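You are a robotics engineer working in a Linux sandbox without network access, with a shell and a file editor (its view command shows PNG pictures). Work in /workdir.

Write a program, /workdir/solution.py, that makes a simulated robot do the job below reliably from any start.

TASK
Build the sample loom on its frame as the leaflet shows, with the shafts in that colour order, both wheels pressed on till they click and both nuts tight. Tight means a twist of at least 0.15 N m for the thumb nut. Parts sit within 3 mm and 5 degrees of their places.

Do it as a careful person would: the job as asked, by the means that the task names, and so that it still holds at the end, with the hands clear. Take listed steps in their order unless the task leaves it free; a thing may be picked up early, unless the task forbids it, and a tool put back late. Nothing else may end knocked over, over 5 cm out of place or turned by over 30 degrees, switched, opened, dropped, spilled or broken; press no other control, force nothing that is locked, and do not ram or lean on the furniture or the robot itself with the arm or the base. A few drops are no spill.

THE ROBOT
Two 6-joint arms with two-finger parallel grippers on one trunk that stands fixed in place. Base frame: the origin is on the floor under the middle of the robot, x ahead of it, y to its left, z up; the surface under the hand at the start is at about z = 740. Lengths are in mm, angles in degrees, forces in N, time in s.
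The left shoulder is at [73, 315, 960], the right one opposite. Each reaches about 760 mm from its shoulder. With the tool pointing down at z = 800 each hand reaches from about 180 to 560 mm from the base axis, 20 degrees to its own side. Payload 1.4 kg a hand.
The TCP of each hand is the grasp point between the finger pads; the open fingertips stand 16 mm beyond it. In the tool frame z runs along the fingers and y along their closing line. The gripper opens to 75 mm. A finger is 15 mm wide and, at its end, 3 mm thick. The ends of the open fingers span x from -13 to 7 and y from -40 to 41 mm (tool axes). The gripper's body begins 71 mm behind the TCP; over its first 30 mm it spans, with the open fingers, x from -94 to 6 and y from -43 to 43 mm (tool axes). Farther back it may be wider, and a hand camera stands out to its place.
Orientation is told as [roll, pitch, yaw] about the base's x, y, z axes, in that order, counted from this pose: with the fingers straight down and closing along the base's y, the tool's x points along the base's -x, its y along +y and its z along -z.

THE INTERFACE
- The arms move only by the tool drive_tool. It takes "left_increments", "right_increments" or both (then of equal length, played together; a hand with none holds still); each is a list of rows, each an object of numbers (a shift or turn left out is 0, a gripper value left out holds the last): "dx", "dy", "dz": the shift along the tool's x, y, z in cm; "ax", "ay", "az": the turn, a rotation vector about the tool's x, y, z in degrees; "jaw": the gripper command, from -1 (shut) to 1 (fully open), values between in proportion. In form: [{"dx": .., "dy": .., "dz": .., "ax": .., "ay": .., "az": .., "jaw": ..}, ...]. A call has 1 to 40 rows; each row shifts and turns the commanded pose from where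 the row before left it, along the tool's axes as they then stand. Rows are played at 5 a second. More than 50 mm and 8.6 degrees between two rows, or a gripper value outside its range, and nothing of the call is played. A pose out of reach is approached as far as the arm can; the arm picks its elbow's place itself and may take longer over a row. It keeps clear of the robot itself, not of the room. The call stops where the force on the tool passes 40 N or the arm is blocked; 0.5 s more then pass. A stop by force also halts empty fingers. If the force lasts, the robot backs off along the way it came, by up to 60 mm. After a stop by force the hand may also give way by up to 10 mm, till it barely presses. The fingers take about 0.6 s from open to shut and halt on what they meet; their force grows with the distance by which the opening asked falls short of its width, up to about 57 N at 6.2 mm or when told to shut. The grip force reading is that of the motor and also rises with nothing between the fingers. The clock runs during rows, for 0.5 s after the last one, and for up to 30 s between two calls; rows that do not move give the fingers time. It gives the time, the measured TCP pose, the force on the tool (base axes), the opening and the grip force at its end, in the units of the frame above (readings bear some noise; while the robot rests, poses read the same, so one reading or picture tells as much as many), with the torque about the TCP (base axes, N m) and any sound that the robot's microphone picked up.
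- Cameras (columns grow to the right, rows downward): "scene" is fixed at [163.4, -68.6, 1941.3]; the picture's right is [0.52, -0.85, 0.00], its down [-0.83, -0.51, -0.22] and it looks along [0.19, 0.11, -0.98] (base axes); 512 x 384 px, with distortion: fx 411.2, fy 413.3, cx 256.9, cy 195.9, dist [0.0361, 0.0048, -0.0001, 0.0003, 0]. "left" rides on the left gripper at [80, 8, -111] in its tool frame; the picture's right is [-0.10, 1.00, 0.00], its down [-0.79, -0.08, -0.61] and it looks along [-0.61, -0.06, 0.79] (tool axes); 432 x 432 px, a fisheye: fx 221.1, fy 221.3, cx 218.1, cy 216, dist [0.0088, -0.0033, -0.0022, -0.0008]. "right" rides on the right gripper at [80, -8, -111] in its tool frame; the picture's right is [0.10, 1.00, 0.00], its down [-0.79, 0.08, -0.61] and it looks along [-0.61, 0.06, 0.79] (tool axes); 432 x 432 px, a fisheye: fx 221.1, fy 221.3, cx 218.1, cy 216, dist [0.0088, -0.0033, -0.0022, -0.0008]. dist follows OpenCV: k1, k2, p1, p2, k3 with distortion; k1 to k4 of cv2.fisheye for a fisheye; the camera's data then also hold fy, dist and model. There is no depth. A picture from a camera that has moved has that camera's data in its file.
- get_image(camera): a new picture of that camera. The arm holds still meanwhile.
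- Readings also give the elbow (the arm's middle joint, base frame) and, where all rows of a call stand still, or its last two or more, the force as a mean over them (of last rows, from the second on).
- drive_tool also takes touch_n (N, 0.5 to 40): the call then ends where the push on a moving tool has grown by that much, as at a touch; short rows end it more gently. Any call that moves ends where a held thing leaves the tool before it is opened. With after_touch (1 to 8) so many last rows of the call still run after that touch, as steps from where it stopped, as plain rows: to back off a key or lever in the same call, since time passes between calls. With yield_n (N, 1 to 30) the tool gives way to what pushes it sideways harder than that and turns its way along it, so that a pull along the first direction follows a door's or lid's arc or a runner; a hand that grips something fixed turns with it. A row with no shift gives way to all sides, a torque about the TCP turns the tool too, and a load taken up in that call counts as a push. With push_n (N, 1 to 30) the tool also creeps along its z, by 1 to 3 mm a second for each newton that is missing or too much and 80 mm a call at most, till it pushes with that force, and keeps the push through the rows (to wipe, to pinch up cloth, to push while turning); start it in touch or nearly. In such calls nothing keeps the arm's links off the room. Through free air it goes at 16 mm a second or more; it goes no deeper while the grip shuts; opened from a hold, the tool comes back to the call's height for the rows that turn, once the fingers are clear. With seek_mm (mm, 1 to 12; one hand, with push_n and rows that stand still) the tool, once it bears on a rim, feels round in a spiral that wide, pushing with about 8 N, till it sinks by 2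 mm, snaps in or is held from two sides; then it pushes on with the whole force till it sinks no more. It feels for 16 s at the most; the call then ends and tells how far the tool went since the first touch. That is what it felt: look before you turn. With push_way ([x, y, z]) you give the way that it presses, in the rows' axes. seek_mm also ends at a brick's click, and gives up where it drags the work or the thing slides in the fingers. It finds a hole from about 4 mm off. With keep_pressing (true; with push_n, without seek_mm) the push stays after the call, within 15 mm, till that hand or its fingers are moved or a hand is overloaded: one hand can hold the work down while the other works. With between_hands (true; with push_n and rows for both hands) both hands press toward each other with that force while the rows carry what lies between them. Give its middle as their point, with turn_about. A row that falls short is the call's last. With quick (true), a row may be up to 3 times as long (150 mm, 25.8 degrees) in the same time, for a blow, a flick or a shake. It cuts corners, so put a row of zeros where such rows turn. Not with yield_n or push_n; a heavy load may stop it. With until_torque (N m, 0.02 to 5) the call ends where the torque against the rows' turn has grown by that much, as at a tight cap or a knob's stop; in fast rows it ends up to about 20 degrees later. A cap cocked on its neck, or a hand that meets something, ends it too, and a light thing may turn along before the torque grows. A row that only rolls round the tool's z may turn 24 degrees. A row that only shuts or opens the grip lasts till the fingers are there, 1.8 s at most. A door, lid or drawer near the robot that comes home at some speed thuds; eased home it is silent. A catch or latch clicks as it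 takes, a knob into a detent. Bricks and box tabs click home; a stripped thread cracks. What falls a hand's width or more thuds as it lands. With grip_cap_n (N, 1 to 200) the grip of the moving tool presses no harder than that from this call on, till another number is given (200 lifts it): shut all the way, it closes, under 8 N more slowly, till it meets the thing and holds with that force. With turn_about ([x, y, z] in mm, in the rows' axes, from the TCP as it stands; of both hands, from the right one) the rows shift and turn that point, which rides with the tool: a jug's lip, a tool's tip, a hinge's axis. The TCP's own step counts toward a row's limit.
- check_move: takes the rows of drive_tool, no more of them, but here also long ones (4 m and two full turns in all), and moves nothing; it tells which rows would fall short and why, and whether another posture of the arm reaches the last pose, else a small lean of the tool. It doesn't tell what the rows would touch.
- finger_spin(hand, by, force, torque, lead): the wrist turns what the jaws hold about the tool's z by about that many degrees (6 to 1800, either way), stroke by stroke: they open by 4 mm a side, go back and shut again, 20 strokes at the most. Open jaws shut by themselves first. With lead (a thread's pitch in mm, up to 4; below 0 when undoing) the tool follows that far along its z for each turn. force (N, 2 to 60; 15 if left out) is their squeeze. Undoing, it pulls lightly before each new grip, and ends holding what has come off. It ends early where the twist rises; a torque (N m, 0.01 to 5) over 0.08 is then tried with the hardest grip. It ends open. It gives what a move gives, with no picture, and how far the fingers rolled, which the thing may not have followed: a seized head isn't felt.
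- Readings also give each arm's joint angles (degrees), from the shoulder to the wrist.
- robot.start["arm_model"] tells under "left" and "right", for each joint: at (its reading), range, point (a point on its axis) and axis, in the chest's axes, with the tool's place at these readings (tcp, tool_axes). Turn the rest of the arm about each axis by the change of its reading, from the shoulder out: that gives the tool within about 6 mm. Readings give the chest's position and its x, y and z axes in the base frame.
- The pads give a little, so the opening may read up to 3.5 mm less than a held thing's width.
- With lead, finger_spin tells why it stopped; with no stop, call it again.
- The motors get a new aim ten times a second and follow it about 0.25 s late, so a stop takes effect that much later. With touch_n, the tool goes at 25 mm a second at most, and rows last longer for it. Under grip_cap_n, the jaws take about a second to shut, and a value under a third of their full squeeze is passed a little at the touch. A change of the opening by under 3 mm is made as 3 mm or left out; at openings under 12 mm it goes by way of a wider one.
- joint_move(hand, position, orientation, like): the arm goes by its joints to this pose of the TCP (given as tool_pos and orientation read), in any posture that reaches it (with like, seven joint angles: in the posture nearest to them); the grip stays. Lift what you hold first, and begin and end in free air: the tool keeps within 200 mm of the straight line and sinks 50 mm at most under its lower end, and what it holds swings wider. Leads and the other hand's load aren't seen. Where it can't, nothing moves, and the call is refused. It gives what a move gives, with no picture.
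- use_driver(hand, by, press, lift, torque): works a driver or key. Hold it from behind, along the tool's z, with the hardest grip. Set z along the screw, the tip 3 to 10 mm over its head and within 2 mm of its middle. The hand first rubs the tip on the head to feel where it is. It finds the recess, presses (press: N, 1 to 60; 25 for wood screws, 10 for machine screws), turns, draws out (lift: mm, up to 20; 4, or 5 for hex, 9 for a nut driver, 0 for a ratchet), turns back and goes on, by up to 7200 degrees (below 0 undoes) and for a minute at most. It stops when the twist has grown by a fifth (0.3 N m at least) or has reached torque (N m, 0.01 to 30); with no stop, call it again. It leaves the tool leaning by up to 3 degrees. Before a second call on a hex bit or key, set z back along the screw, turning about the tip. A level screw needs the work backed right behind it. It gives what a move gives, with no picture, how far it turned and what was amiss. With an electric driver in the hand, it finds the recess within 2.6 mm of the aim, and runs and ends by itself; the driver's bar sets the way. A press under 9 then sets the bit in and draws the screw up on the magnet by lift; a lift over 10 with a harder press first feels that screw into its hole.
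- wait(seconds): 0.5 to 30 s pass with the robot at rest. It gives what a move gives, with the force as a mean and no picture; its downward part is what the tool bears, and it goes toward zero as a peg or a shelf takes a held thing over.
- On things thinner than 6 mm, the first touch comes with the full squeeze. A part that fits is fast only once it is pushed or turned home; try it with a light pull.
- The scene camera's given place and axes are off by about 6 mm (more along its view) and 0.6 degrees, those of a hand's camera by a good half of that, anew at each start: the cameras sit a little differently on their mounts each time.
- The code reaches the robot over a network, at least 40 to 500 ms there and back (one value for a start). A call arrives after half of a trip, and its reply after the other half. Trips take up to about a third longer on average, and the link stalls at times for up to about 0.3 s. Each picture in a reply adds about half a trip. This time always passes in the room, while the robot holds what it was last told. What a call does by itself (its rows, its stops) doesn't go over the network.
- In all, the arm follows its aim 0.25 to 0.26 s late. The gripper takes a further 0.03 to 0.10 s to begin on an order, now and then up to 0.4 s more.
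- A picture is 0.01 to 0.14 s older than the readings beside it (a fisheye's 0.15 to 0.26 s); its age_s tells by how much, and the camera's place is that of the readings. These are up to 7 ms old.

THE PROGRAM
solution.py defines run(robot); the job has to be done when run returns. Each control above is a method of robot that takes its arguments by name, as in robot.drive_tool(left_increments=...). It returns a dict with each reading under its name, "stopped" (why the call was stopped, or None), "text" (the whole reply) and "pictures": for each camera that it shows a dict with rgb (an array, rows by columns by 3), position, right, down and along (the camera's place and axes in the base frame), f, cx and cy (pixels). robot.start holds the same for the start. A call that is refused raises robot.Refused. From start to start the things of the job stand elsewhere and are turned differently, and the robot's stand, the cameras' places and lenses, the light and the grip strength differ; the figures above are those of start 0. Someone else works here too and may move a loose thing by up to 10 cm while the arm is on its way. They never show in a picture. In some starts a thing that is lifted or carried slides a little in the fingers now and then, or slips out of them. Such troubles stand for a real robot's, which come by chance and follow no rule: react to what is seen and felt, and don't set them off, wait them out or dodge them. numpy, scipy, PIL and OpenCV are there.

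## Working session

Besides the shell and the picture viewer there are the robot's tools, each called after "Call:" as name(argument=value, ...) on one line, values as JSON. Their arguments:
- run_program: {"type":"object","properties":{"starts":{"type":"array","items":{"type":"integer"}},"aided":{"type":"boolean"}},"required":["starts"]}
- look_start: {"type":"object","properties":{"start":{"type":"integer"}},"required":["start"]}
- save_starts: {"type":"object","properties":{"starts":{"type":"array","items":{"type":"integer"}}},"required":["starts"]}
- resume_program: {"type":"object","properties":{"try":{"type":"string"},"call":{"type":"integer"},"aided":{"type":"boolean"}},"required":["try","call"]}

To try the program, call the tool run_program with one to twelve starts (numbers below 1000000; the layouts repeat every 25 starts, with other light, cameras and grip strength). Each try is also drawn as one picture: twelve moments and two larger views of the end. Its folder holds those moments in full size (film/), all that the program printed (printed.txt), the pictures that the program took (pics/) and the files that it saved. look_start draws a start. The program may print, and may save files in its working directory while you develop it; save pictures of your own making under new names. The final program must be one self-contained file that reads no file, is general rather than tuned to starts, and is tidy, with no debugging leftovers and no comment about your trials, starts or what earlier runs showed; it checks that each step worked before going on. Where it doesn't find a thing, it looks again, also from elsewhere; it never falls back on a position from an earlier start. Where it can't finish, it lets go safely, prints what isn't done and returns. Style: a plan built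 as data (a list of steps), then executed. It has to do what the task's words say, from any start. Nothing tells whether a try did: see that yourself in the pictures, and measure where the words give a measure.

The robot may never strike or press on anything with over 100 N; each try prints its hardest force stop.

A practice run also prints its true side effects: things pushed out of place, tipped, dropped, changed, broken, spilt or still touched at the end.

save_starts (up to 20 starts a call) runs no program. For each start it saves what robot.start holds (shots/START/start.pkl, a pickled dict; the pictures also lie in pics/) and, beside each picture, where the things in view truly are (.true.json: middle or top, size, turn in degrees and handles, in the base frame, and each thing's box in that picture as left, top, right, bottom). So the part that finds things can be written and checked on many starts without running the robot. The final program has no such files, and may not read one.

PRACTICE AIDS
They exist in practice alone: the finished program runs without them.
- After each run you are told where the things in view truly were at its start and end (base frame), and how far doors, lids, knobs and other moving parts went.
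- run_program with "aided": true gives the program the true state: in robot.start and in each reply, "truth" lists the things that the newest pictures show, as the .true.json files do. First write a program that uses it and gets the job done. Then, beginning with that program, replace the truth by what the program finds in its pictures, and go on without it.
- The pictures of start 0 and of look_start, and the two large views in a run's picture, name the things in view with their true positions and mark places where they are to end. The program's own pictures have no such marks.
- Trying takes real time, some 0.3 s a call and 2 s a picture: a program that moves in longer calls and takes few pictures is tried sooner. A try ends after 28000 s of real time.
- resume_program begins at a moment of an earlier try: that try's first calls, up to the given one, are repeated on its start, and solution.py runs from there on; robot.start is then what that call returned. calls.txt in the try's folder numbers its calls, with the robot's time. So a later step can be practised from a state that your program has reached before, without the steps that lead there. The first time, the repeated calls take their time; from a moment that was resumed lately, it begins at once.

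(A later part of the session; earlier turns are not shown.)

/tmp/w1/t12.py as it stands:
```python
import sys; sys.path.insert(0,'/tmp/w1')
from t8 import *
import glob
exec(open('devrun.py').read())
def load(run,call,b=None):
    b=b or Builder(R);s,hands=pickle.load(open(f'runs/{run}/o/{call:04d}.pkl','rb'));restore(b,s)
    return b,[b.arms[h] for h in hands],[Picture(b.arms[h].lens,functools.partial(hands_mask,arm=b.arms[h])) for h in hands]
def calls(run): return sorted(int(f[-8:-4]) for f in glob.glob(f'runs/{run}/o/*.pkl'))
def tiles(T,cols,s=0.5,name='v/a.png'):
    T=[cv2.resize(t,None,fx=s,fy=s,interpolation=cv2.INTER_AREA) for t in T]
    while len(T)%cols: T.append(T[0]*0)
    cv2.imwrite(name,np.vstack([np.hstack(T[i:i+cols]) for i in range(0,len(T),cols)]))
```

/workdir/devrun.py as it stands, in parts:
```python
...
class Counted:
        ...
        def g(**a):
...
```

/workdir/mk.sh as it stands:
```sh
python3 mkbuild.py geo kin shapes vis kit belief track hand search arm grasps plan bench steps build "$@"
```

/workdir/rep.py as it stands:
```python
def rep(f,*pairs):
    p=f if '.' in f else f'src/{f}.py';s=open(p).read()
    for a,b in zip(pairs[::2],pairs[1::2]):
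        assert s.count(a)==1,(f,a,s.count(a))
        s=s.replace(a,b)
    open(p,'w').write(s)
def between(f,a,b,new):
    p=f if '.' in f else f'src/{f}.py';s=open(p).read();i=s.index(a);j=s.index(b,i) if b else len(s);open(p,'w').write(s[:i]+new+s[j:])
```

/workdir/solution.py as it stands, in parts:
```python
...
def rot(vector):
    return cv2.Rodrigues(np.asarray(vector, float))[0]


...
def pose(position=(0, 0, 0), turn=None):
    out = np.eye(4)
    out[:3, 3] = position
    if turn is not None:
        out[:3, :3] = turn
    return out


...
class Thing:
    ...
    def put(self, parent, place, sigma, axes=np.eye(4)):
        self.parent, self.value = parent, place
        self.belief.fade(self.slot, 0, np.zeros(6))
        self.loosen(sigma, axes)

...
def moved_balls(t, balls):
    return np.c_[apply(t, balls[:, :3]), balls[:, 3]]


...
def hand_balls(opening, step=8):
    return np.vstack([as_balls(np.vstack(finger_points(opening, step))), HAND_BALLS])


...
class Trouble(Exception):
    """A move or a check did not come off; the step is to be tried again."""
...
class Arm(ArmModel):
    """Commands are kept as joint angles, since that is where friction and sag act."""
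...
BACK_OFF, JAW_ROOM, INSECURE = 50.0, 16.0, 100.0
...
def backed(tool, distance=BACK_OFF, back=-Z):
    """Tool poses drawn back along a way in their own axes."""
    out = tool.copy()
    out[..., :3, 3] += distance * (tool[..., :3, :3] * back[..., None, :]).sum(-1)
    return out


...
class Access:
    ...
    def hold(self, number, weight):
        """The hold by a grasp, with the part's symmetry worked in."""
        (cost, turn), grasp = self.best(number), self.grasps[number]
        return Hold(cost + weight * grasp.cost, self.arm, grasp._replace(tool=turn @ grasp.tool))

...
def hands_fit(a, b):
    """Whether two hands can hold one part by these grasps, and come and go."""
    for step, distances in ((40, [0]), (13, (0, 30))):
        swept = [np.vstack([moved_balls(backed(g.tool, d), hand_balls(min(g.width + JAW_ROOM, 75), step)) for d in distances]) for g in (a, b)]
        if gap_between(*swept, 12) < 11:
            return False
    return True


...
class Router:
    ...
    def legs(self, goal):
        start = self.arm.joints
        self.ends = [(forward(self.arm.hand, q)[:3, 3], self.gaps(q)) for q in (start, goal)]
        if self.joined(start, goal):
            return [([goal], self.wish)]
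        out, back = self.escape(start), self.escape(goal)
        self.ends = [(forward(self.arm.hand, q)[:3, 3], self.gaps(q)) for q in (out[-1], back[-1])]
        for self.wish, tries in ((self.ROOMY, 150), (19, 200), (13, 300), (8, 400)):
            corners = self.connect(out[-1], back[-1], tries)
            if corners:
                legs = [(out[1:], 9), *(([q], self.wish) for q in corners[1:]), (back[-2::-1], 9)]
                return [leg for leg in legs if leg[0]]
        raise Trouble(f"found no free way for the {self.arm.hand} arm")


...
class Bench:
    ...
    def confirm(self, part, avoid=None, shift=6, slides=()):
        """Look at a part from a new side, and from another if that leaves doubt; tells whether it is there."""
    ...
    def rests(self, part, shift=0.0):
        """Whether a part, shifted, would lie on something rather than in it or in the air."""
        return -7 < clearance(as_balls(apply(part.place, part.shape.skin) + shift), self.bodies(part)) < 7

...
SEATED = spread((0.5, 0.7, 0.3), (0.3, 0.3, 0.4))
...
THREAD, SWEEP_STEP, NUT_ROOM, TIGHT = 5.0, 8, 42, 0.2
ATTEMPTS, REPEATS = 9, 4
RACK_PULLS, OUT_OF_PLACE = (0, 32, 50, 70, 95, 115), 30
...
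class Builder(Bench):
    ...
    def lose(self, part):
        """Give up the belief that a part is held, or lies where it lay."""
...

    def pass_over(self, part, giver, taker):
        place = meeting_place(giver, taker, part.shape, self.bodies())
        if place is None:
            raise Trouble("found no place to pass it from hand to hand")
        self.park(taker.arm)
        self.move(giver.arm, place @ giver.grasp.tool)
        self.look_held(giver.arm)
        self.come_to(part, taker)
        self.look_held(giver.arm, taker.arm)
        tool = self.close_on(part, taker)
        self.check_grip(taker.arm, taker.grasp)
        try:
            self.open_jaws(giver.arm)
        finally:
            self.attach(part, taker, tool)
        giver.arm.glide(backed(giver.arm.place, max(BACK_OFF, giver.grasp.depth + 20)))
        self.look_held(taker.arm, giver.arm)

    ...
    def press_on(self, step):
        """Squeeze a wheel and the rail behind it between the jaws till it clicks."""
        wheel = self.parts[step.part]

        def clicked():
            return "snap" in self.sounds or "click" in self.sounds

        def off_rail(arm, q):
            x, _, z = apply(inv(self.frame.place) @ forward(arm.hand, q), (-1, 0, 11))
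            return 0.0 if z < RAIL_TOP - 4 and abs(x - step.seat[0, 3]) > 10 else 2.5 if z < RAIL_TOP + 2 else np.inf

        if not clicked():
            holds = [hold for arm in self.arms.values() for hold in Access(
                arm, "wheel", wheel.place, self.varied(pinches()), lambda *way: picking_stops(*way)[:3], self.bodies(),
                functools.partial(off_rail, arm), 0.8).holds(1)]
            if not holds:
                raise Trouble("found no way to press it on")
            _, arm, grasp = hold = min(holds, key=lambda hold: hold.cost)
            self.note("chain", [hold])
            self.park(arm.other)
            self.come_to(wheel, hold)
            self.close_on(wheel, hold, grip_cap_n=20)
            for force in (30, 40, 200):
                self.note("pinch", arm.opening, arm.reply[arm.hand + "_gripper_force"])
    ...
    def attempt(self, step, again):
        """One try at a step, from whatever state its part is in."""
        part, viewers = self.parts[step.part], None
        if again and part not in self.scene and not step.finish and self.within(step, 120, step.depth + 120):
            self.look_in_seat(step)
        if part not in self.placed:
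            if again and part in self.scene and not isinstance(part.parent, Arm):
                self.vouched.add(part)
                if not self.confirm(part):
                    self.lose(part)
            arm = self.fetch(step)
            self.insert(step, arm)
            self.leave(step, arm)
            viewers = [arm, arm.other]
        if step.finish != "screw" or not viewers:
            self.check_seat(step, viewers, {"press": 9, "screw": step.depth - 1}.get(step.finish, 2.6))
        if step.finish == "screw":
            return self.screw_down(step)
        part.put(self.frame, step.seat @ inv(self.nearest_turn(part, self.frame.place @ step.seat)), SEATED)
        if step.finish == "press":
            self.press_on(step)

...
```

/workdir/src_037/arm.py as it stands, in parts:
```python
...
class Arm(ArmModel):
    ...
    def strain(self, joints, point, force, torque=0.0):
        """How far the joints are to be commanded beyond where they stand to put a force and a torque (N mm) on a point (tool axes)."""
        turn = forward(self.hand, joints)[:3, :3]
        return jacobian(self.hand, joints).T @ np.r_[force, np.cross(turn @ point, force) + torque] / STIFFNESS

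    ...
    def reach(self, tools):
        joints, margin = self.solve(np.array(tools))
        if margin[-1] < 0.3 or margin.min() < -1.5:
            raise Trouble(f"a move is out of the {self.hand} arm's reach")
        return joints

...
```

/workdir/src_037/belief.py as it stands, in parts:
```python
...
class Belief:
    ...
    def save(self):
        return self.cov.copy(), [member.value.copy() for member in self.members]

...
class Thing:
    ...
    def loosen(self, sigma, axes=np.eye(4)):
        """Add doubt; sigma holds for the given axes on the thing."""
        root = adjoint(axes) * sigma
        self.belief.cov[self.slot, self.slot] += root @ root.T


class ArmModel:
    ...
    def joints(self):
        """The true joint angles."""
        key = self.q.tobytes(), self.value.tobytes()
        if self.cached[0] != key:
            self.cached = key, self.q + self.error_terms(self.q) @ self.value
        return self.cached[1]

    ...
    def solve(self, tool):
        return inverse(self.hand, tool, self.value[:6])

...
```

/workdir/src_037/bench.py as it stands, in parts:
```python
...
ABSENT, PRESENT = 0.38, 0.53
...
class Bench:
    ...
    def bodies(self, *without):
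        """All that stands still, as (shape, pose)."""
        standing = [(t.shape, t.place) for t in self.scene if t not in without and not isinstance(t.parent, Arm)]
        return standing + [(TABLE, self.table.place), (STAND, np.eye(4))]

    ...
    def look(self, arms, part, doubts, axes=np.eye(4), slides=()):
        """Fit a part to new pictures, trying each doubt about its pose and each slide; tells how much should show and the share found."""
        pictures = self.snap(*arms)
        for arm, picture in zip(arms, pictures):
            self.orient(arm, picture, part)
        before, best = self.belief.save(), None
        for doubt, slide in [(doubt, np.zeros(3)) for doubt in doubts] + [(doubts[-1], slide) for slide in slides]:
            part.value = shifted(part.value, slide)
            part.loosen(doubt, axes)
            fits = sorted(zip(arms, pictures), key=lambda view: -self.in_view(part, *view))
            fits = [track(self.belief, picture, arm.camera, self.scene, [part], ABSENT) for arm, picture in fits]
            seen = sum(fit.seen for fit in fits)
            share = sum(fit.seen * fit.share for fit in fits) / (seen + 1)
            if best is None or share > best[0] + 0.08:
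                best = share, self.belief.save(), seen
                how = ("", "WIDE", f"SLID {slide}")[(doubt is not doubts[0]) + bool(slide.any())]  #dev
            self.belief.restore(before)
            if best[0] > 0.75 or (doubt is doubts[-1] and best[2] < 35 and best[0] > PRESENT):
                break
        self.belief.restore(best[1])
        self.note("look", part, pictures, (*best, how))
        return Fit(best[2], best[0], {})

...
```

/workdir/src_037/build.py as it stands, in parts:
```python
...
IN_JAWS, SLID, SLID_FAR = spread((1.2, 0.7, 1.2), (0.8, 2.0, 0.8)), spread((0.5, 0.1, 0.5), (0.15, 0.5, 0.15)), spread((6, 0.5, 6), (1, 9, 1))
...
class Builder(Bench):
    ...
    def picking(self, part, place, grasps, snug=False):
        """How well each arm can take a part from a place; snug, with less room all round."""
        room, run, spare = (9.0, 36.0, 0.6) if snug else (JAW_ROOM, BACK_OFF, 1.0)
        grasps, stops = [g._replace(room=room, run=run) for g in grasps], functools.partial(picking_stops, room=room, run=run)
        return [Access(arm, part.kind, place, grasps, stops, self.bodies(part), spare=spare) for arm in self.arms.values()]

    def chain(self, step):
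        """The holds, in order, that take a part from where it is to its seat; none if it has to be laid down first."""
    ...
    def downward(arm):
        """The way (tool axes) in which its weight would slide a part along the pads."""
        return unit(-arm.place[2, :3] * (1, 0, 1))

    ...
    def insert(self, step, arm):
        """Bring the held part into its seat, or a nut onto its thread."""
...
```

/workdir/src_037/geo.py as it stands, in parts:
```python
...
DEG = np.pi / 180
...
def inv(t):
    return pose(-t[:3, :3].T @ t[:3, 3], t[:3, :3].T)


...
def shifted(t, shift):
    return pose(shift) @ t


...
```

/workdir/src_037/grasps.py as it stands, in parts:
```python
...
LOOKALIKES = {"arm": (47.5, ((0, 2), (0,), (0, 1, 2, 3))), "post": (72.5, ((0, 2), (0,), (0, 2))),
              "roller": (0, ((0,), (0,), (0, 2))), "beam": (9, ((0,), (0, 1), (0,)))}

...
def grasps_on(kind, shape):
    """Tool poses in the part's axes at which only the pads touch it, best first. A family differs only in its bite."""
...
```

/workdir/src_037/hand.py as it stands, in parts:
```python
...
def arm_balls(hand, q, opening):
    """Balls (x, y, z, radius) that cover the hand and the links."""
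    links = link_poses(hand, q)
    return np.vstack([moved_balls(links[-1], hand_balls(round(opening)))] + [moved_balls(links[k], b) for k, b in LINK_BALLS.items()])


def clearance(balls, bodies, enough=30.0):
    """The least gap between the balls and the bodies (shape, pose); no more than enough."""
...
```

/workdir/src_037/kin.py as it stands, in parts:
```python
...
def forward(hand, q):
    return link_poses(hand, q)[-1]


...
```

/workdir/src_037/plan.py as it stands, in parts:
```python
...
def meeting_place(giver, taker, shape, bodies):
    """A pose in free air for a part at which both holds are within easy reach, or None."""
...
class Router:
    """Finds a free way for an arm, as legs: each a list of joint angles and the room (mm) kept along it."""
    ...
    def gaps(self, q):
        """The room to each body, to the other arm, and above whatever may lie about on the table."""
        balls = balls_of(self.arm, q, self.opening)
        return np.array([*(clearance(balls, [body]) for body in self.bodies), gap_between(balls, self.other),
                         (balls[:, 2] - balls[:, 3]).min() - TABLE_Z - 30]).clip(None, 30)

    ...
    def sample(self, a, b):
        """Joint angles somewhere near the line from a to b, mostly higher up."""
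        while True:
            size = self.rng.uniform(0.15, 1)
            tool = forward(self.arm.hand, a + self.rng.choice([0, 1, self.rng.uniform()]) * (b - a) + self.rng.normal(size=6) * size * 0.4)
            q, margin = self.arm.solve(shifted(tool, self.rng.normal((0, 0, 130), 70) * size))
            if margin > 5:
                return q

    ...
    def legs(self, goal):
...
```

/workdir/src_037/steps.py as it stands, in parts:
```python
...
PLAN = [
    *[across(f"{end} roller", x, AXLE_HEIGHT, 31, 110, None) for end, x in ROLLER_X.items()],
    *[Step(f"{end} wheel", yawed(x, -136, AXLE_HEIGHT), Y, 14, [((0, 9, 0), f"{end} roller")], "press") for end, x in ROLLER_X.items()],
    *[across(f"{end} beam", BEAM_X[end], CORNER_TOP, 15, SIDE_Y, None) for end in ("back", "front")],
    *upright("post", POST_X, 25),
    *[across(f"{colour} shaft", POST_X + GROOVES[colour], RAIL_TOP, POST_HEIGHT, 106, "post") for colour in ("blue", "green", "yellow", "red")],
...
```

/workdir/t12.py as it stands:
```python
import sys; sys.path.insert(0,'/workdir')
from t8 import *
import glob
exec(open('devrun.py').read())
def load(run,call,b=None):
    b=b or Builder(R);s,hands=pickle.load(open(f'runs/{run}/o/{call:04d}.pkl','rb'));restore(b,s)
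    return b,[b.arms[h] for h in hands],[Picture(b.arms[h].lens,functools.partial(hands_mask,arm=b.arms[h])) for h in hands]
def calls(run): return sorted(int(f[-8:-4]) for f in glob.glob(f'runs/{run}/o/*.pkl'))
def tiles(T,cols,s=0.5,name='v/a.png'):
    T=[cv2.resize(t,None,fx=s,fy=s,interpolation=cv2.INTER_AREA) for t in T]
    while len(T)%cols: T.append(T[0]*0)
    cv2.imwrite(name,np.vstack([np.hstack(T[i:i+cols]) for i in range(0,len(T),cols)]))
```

```bash
cd /workdir; for n in 024 025 026 027 028 029 030 031 032 033; do echo -n "$n n=$(ls -d runs/${n}_* 2>/dev/null | wc -l): "; for r in runs/${n}_*; do grep -h "=== end" $r/log.txt 2>/dev/null | tail -1 | awk '{printf "%s/%s ", $8,$6}'; done; echo; done; awk '$1>=609' runs/037_start512/log.txt | grep -v -e '>> jump' -e '^ *[~^ ]*$' -e 'out \[0. 0. 0.\]' -e UNDONE -e '^===' -e '^ *>>'| sed 's/  */ /g; s/\. / /g' | cut -c1-110 | head -42; grep -n "LOOKALIKES" src/*.py | cut -c1-60; python3 - <<'E'
import cv2,numpy as np,glob
def im(run,c,k=0):
    a=cv2.imread(f'runs/037_start{run}/o/{c:04d}.jpg');a=a[:432,432*k:432*k+432];return cv2.resize(a,(432,432))
T=[im(506,1357),im(506,1444),im(506,1516),im(506,1520),im(500,1255),im(500,1259),im(500,1259,1),im(500,1264),im(512,538),im(512,538,1),im(512,543),im(512,543,1)]
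cv2.imwrite('v/a.png',np.vstack([np.hstack(T[i:i+4]) for i in (0,4,8)]))
E
```

```text
024 n=6: 
025 n=5: 
026 n=1: 
027 n=1: 
028 n=1: 
029 n=1: 
030 n=1: 
031 n=1: 
032 n=1: 
033 n=7: 7948/4849 7599/4262 16229/8212 18515/8511 4551/2492 5260/2850 7683/4320 
 609 1792s look wheel 1 share 0.67 seen 33 
 609 1792s chain right c=0.0 p=[11 -2 3.] z=[-0.9 0.2 -0.3] y=[ 0.3 -0 -1 ] |
 619 1811s look wheel 1 share 0.72 seen 31 
 629 1830s look wheel 2 share 0.75 seen 38 
 629 1830s at [[-0.5 0 -3.7]] [22.] [ 0 -0.3 0.2 -0.1 0 0 ]
 633 1836s look wheel 2 share 0.77 seen 40 
 633 1836s at [[ 0.3 0 -0.8]] [21.7] [ 0.1 -0.4 0.2 -0 0.1 0.1]
 634 1841s entered [[0.4 0 1 ]] [13.6] 5
 635 1847s worked 2.00 [[0 0 2.3]] [11.6]
 638 1854s entered [[-2.1 0 0.5]] [13.7] 4
 639 1859s worked 2.50 [[-1.9 0 2.5]] [11.6]
 642 1866s entered [[ 0 0 -1.8]] [13.7] 3
 643 1872s worked 3.00 [[0.2 0 0.2]] [11.2]
 646 1878s entered [[-2 0 3.3]] [13.6] 2
 647 1884s worked 3.50 [[-3.6 0 5.4]] [10.7]
 650 1891s entered [[ 1.8 0 -4.1]] [13.7] 1
 651 1897s worked 3.50 [[ 0 0 -1.2]] [3.6]
 652 1898s glided [[ 0.2 0 -1.2]] [1.6]
 655 1900s look wheel 2 share 0.81 seen 19 
 655 1900s at [[ 0.2 0 -1.5]] [1.8] [ 0.1 -0.4 0.2 -0 0.1 0.1]
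 657 1903s out [ 0 -0 -48.] -7.32
 661 1907s look wheel 2 share 0.78 seen 34 
 661 1907s seated? [[ 0.5 0 -1.8]] [1.6] 34.21 0.78
 661 1907s chain right c=2.1 p=[21 9 14.] z=[-0.8 0.3 -0.5] y=[0.2 1 0.1] |
 668 1925s look wheel 1 share 0.73 seen 44 
 671 1931s look wheel 1 share 0.74 seen 45 
 672 1936s closing [-0 0.3 -0.3 0.3 0 -0.1] [ 0.2 -0.1 0.1 0 0.3 0.1]
 673 1942s pinch 49.20 16.90
 674 1943s pinch 49.00 27.70
 675 1944s pinch 49.00 33.60
 677 1948s out [ -0 0 -40.] -5.50
 678 1950s TROUBLE it did not click
 679 1952s out [-0 0 -8.] 10.61
 685 1961s look wheel 1 share 0.56 seen 48 
 685 1961s seated? [[-0.1 0 -0.6]] [0.1] 48.70 0.56
 685 1961s chain right c=2.5 p=[21 9 14.] z=[-0.8 0.3 -0.5] y=[0.2 1 0.1] |
 689 1967s look wheel 1 share 0.73 seen 47 
 692 1972s look wheel 1 share 0.72 seen 48 
 694 1981s closing [-0.6 0.3 0.8 -0.1 0.1 -0.1] [ 0.1 -0 -0 0.4 -0.2 0.1]
 695 1987s pinch 49.00 16.30
 696 1988s pinch 48.70 27.50
 697 1990s pinch 48.50 33.10
src/bench.py:307:        middle, quarters = LOOKALIKES[part.
src/bench.py:352:                    if part.kind not in LOO
src/grasps.py:35:LOOKALIKES = {"arm": (47.5, ((0, 2), (0,), 
```

View /workdir/v/a.png

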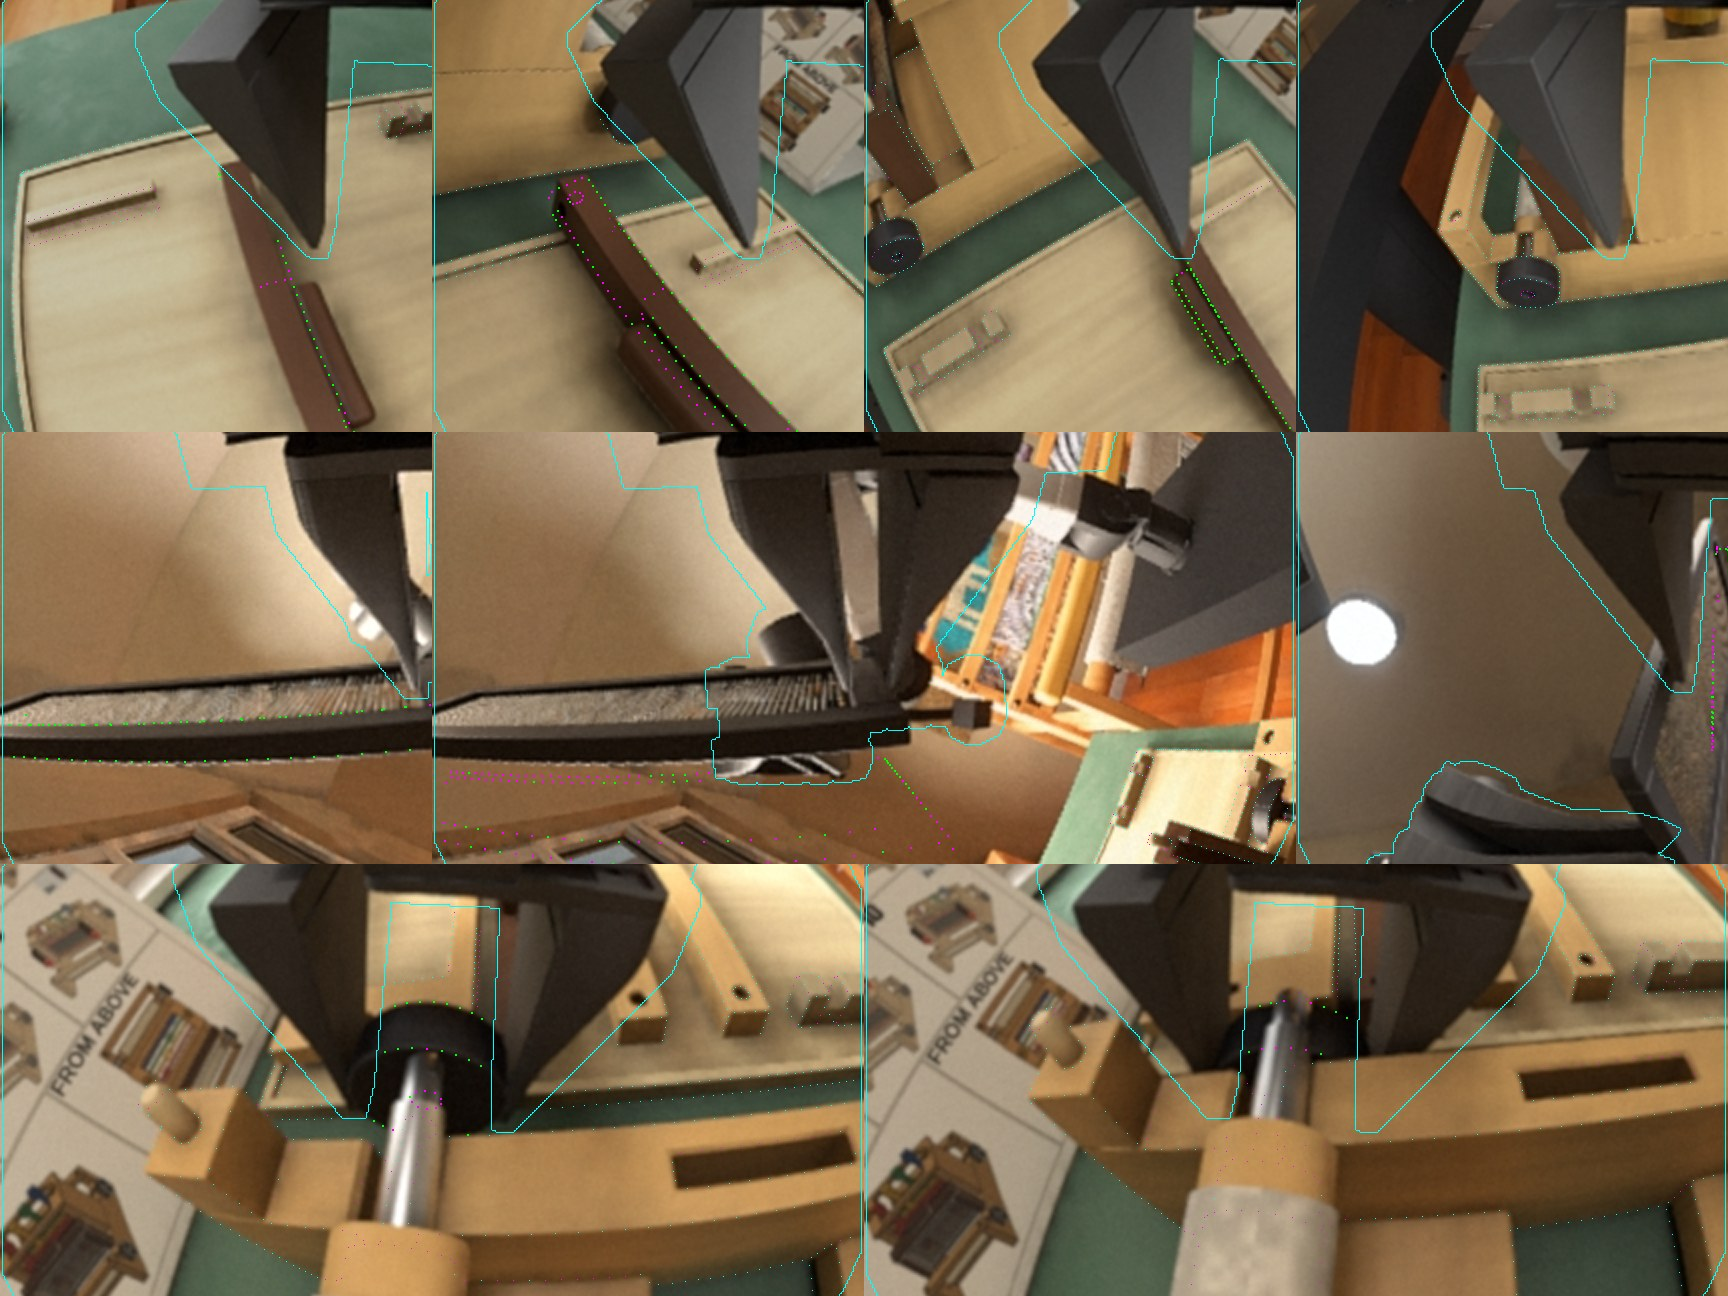

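```bash
cd /workdir; cat > /tmp/e.py <<'E'
from rep import *
rep('plan','''mostly higher up."""
        while True:
            size = self.rng.uniform(0.15, 1)
            tool = forward(self.arm.hand, a + self.rng.choice([0, 1, self.rng.uniform()]) * (b - a) + self.rng.normal(size=6) * size * 0.4)
            q, margin = self.arm.solve(shifted(tool, self.rng.normal((0, 0, 130), 70) * size))
''','''mostly higher up; some keep the hand's bearing, to get through gaps."""
        while True:
            size, swing = self.rng.uniform(0.15, 1), self.rng.choice([0.4, 0.4, 0.08])
            tool = forward(self.arm.hand, a + self.rng.choice([0, 1, self.rng.uniform()]) * (b - a) + self.rng.normal(size=6) * size * swing)
            q, margin = self.arm.solve(shifted(tool, self.rng.normal((0, 0, 130), 70 if swing > 0.1 else (50, 150, 70)) * size))
''')
rep('grasps','"beam": (9, ((0,), (0, 1), (0,)))}','"beam": (9, ((0,), (0, 1), (0,))), "cap": (9, ((0,), (0, 1, 2, 3), (0,)))}')
rep('bench','''            if best is None or share > best[0] + 0.08:
                best = share, self.belief.save(), seen''','''            if best is None or (share > best[0] + 0.08 and (best[0] < PRESENT + 0.08 or share * seen > 0.9 * best[0] * best[2])):
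                best = share, self.belief.save(), seen''')
E
PYTHONPATH=. python3 /tmp/e.py
grep -h -A1 -e " pinch " runs/037_start{500,511,517,523,516}/log.txt | grep -e pinch -e heard | sed 's/.*pinch//; s/.*heard: /H:/' | tr '\n' ';'; echo; grep -n -e heard -e pinch runs/037_start512/log.txt | cut -c1-60 | tr -s ' ' | tr '\n' ';'; echo
cat > /tmp/r.py <<'E'
import sys; sys.path.insert(0,'/workdir')
from t12 import *
b=Builder(R);load('037_start503',642,b);a=b.arms['left'];st=[s for s in PLAN if s.part=='green shaft'][0];p=a.load
ch=b.chain(st);pl=meeting_place(ch[0],ch[1],p.shape,b.bodies());goal=a.reach([pl@ch[0].grasp.tool])[0]
r=Router(a,b.bodies(),None,b.rng);print('goal',goal/DEG,pl[:3,3],r.gaps(goal).min(),r.gaps(goal).argmin()-len(r.gaps(goal)),flush=True)
for i in range(3):
    t=time.time();r=Router(a,b.bodies(),None,b.rng)
    try: L=r.legs(goal);print([(len(c),w) for c,w in L],round(time.time()-t),flush=True)
    except Trouble as e: print(e,round(time.time()-t),flush=True)
E
cat > /tmp/d.py <<'E'
import sys; sys.path.insert(0,'/workdir')
from t12 import *
b=Builder(R);load('037_start506',1520,b);p=b.parts['beater cap'];print(p.place,flush=True)
G=grasps_on(p.kind,p.shape)
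for snug in (0,1):
  for A in b.picking(p,p.place,G,snug):
    ok=np.flatnonzero(np.isfinite(A.bound));o=[]
    for n in ok[:60]:
        k=A.strain[n].argmin();o.append((min(round(float(clearance(arm_balls(A.arm.hand,q,G[n].width+r),A.bodies)),1) for q,r in zip(A.joints[n,k],A.rooms)),G[n].width,G[n].tool[:3,3].round().tolist()))
    print(snug,A.arm.hand,len(ok),sorted(o,reverse=True)[:3],flush=True)
load('037_start500',1249,b);v=b.parts['reed'].value;sv=b.belief.save()
b2,arms,pics=load('037_start500',1255);p=b2.parts['reed'];print('1255 was',inv(p.value)[:3,2:].T);p.value=v;p.loosen(IN_JAWS,inv(v));b2.snap=lambda *a:pics
f=b2.look(arms,p,[SLID,SLID_FAR],inv(p.value),[b2.downward(arms[0])*s for s in (11,22)]);print(f.seen,f.share,inv(p.value)[:3,2:].T,'before',inv(v)[:3,2:].T)
E
(OMP_NUM_THREADS=1 timeout 22 python3 /tmp/r.py > /tmp/r.out 2>&1) & OMP_NUM_THREADS=1 timeout 20 python3 /tmp/d.py 2>&1 | sed 's/  */ /g'; wait; cat /tmp/r.out
```

```text
 49.90 17.10;H:snap; 49.10 27.40; 49.10 27.40; 49.90 16.60;H:snap; 49.10 27.60; 49.10 27.60; 49.70 16.90;H:snap; 48.80 29.10; 48.80 29.10; 50.00 16.20;H:snap; 48.80 28.90; 48.80 28.90; 50.30 16.30;H:snap; 49.30 26.00; 49.30 26.00; 47.70 19.50; 47.70 19.50; 47.70 19.50; 50.40 16.20;H:snap; 49.40 29.90; 49.40 29.90; 50.20 15.90;H:snap; 48.90 26.40; 48.90 26.40; 48.50 16.90; 48.50 16.90; 48.50 16.90; 49.10 16.70;H:snap; 47.90 27.10; 47.90 27.10;
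109: 246 529s pinch 49.40 16.70;110: >> drive_tool heard: snap;111: 247 530s pinch 48.20 28.10;112: 247 530s pinch 48.20 28.10;237: 565 1695s pinch 35.80 1.00;238: 566 1696s pinch 29.80 27.90;239: 567 1697s pinch 29.80 34.30;292: 673 1942s pinch 49.20 16.90;293: 674 1943s pinch 49.00 27.70;294: 675 1944s pinch 49.00 33.60;305: 695 1987s pinch 49.00 16.30;306: 696 1988s pinch 48.70 27.50;307: 697 1990s pinch 48.50 33.10;319: 715 2029s pinch 48.20 16.20;320: 716 2031s pinch 48.00 27.30;321: 717 2032s pinch 47.80 33.50;
[[ -1. -0.1 0. 496.2]
 [ 0.1 -1. -0. -348.1]
 [ 0. -0. 1. 735.3]
 [ 0. 0. 0. 1. ]]
0 left 120 [(-36.3, 18, [1.0, -92.0, 9.0]), (-36.3, 18, [-1.0, 92.0, 9.0]), (-38.1, 18, [2.0, 100.0, 9.0])]
0 right 444 [(-1.4, 24, [0.0, 2.0, 19.0]), (-1.5, 24, [0.0, -2.0, 19.0]), (-2.2, 24, [0.0, -4.0, 18.0])]
1 left 132 [(-36.0, 18, [9.0, -100.0, 9.0]), (-36.5, 18, [1.0, -92.0, 9.0]), (-36.5, 18, [-1.0, 92.0, 9.0])]
1 right 466 [(-1.3, 24, [0.0, 2.0, 19.0]), (-1.3, 24, [0.0, -2.0, 19.0]), (-2.1, 24, [0.0, -4.0, 18.0])]
1255 was [[ -0.7 -0. 0.7]
 [ 17.2 102. 33.9]]
93.59751907676242 0.8253752148819363 [[ -0.7 0. 0.7]
 [ 16.9 102. 34.1]] before [[ -0.7 0. 0.7]
 [ 17.6 102. 34.8]]
goal [ 65.8  22.3 114.2  47.3 143.8 -97.7] [463.5 113.6 906.5] 30.0 -24
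[(1, 9), (1, 13), (1, 13), (1, 13)] 4
found no free way for the left arm 10
[(1, 9), (1, 19), (1, 19), (1, 19)] 4
```

```bash
cd /workdir; cat > /tmp/e.py <<'E'
from rep import *
rep('plan','hand_balls(min(g.width + JAW_ROOM, 75), step)','hand_balls(min(g.width + max(g.room, JAW_ROOM), 75), step)',
'''        swept = [np.vstack([moved_balls(backed(g.tool, d), hand_balls(min(g.width + max(g.room, JAW_ROOM), 75), step)) for d in distances]) for g in (a, b)]
''','''        hands = [hand_balls(min(g.width + max(g.room, JAW_ROOM), 75), step) for g in (a, b)]
        swept = [np.vstack([moved_balls(backed(g.tool, d), hand) for d in distances]) for g, hand in zip((a, b), hands)]
''','(13, 300), (8, 400))','(13, 400), (8, 500))')
rep('build','ATTEMPTS, REPEATS = 9, 4','ATTEMPTS, REPEATS = 12, 4',
'''    def pass_over(self, part, giver, taker):
''','''    def pass_over(self, part, giver, taker):
        """Pass a part from hand to hand; after trouble, the taking jaws come in as wide as there is room for."""
        wider = [taker.grasp._replace(room=room) for room in (46.0, 30.0) if self.scatter]
        taker = taker._replace(grasp=next((grasp for grasp in wider if hands_fit(giver.grasp, grasp)), taker.grasp))
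''',
'''                if not self.confirm(part):
                    self.lose(part)
''','''                if not self.confirm(part) or (part.parent is self.table and not self.rests(part)):
                    self.lose(part)
''',
'''        """Squeeze a wheel and the rail behind it between the jaws till it clicks."""''',
'''        """Squeeze a wheel and the rail behind it between the jaws till it clicks; one that will not is to be tried the other way round."""''',
'''        if not clicked():
            raise Trouble("it did not click")''','''        if not clicked():
            if self.scatter:
                wheel.put(self.frame, wheel.value @ pose(turn=rot(X * np.pi)), SEATED)
                self.placed.discard(wheel)
            raise Trouble("it did not click")''')
E
PYTHONPATH=. python3 /tmp/e.py; sh mk.sh main; python3 -c "import solution"; cp solution.py final_solution.py
cat > /tmp/d.py <<'E'
import sys; sys.path.insert(0,'/workdir')
from t12 import *
b=Builder(R);load('037_start512',685,b);st=PLAN[3];w=b.parts[st.part];w.put(b.frame,w.value@pose(turn=rot(X*np.pi)),SEATED);b.scatter=1
print(st.part,[(h.arm.hand,round(h.cost,1),h.grasp.tool[:3,2]) for h in b.chain(st)],flush=True)
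E
cat > /tmp/r.py <<'E'
import sys; sys.path.insert(0,'/workdir')
from t12 import *
b=Builder(R);load('037_start500',1249,b);st=PLAN[-2];b.scatter=1;ch=b.chain(st)
def stop(arm): raise KeyError
def come(part,hold): print('room',hold.grasp.room);raise KeyError
b.park=lambda a:None;b.move=lambda *a:None;b.look_held=lambda *a:None;b.come_to=come
try: b.pass_over(b.parts['reed'],*ch[:2])
except KeyError: pass
E
(OMP_NUM_THREADS=1 timeout 15 python3 /tmp/r.py > /tmp/r.out 2>&1) & OMP_NUM_THREADS=1 timeout 15 python3 /tmp/d.py 2>&1 | tail -3; wait; tail -3 /tmp/r.out
cat >> solution.py <<E


import time
_call, _run = Arm.call, run


class OutOfTime(Exception):
    pass


def _timed(self, control, **arguments):
    if time.time() > $(date -d '03:12:30' +%s):
        raise OutOfTime
    return _call(self, control, **arguments)


def run(robot):
    Arm.call = _timed
    try:
        _run(robot)
    except OutOfTime:
        print("Not done: cut off by the practice deadline.")
E
python3 -c "import solution"; stat -c '%y %n' runs/037_start506/{solution.py,log.txt,film.png,cp_4*.pkl} | cut -c12-19,36-; grep -n "time.time\|real" devrun.py | head -3 | cut -c1-160; grep -c -e '#dev' -e 'self.note' -e '#final' final_solution.py
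```

```text
back wheel [('right', np.float64(2.4), array([-1.,  0., -0.])), ('left', 0.5, array([0.8, 0. , 0.6])), ('right', np.float64(4.0), array([-1. ,  0.2, -0. ]))]
room 46.0
23:35:37 runs/037_start506/solution.py
01:21:12 runs/037_start506/log.txt
00:00:00 runs/037_start506/film.png
00:02:32 runs/037_start506/cp_428.pkl
23:38:48 runs/037_start506/cp_44.pkl
11:            self.n+=1;t0=time.time();r=f(**a)
14:            T=self.T.setdefault(k,[0,0,0]);T[0]+=1;T[1]+=time.time()-t0;T[2]+=r.get('time_s',self.t)-self.t;self.t=r.get('time_s',self.t)
43:        self.R=Counted(robot);super().__init__(self.R);self.t0=time.time();os.makedirs('o',exist_ok=True)
0
```

```bash
cd /workdir; sed -i 's/^    if time.time() > [0-9]*:/    if time.time() > _began + 6040:/; s/^_call, _run = Arm.call, run/_call, _run, _began = Arm.call, run, time.time()/' solution.py; python3 -c "import solution"; diff final_solution.py solution.py | grep -e began
```

```text
> _call, _run, _began = Arm.call, run, time.time()
>     if time.time() > _began + 6040:
```

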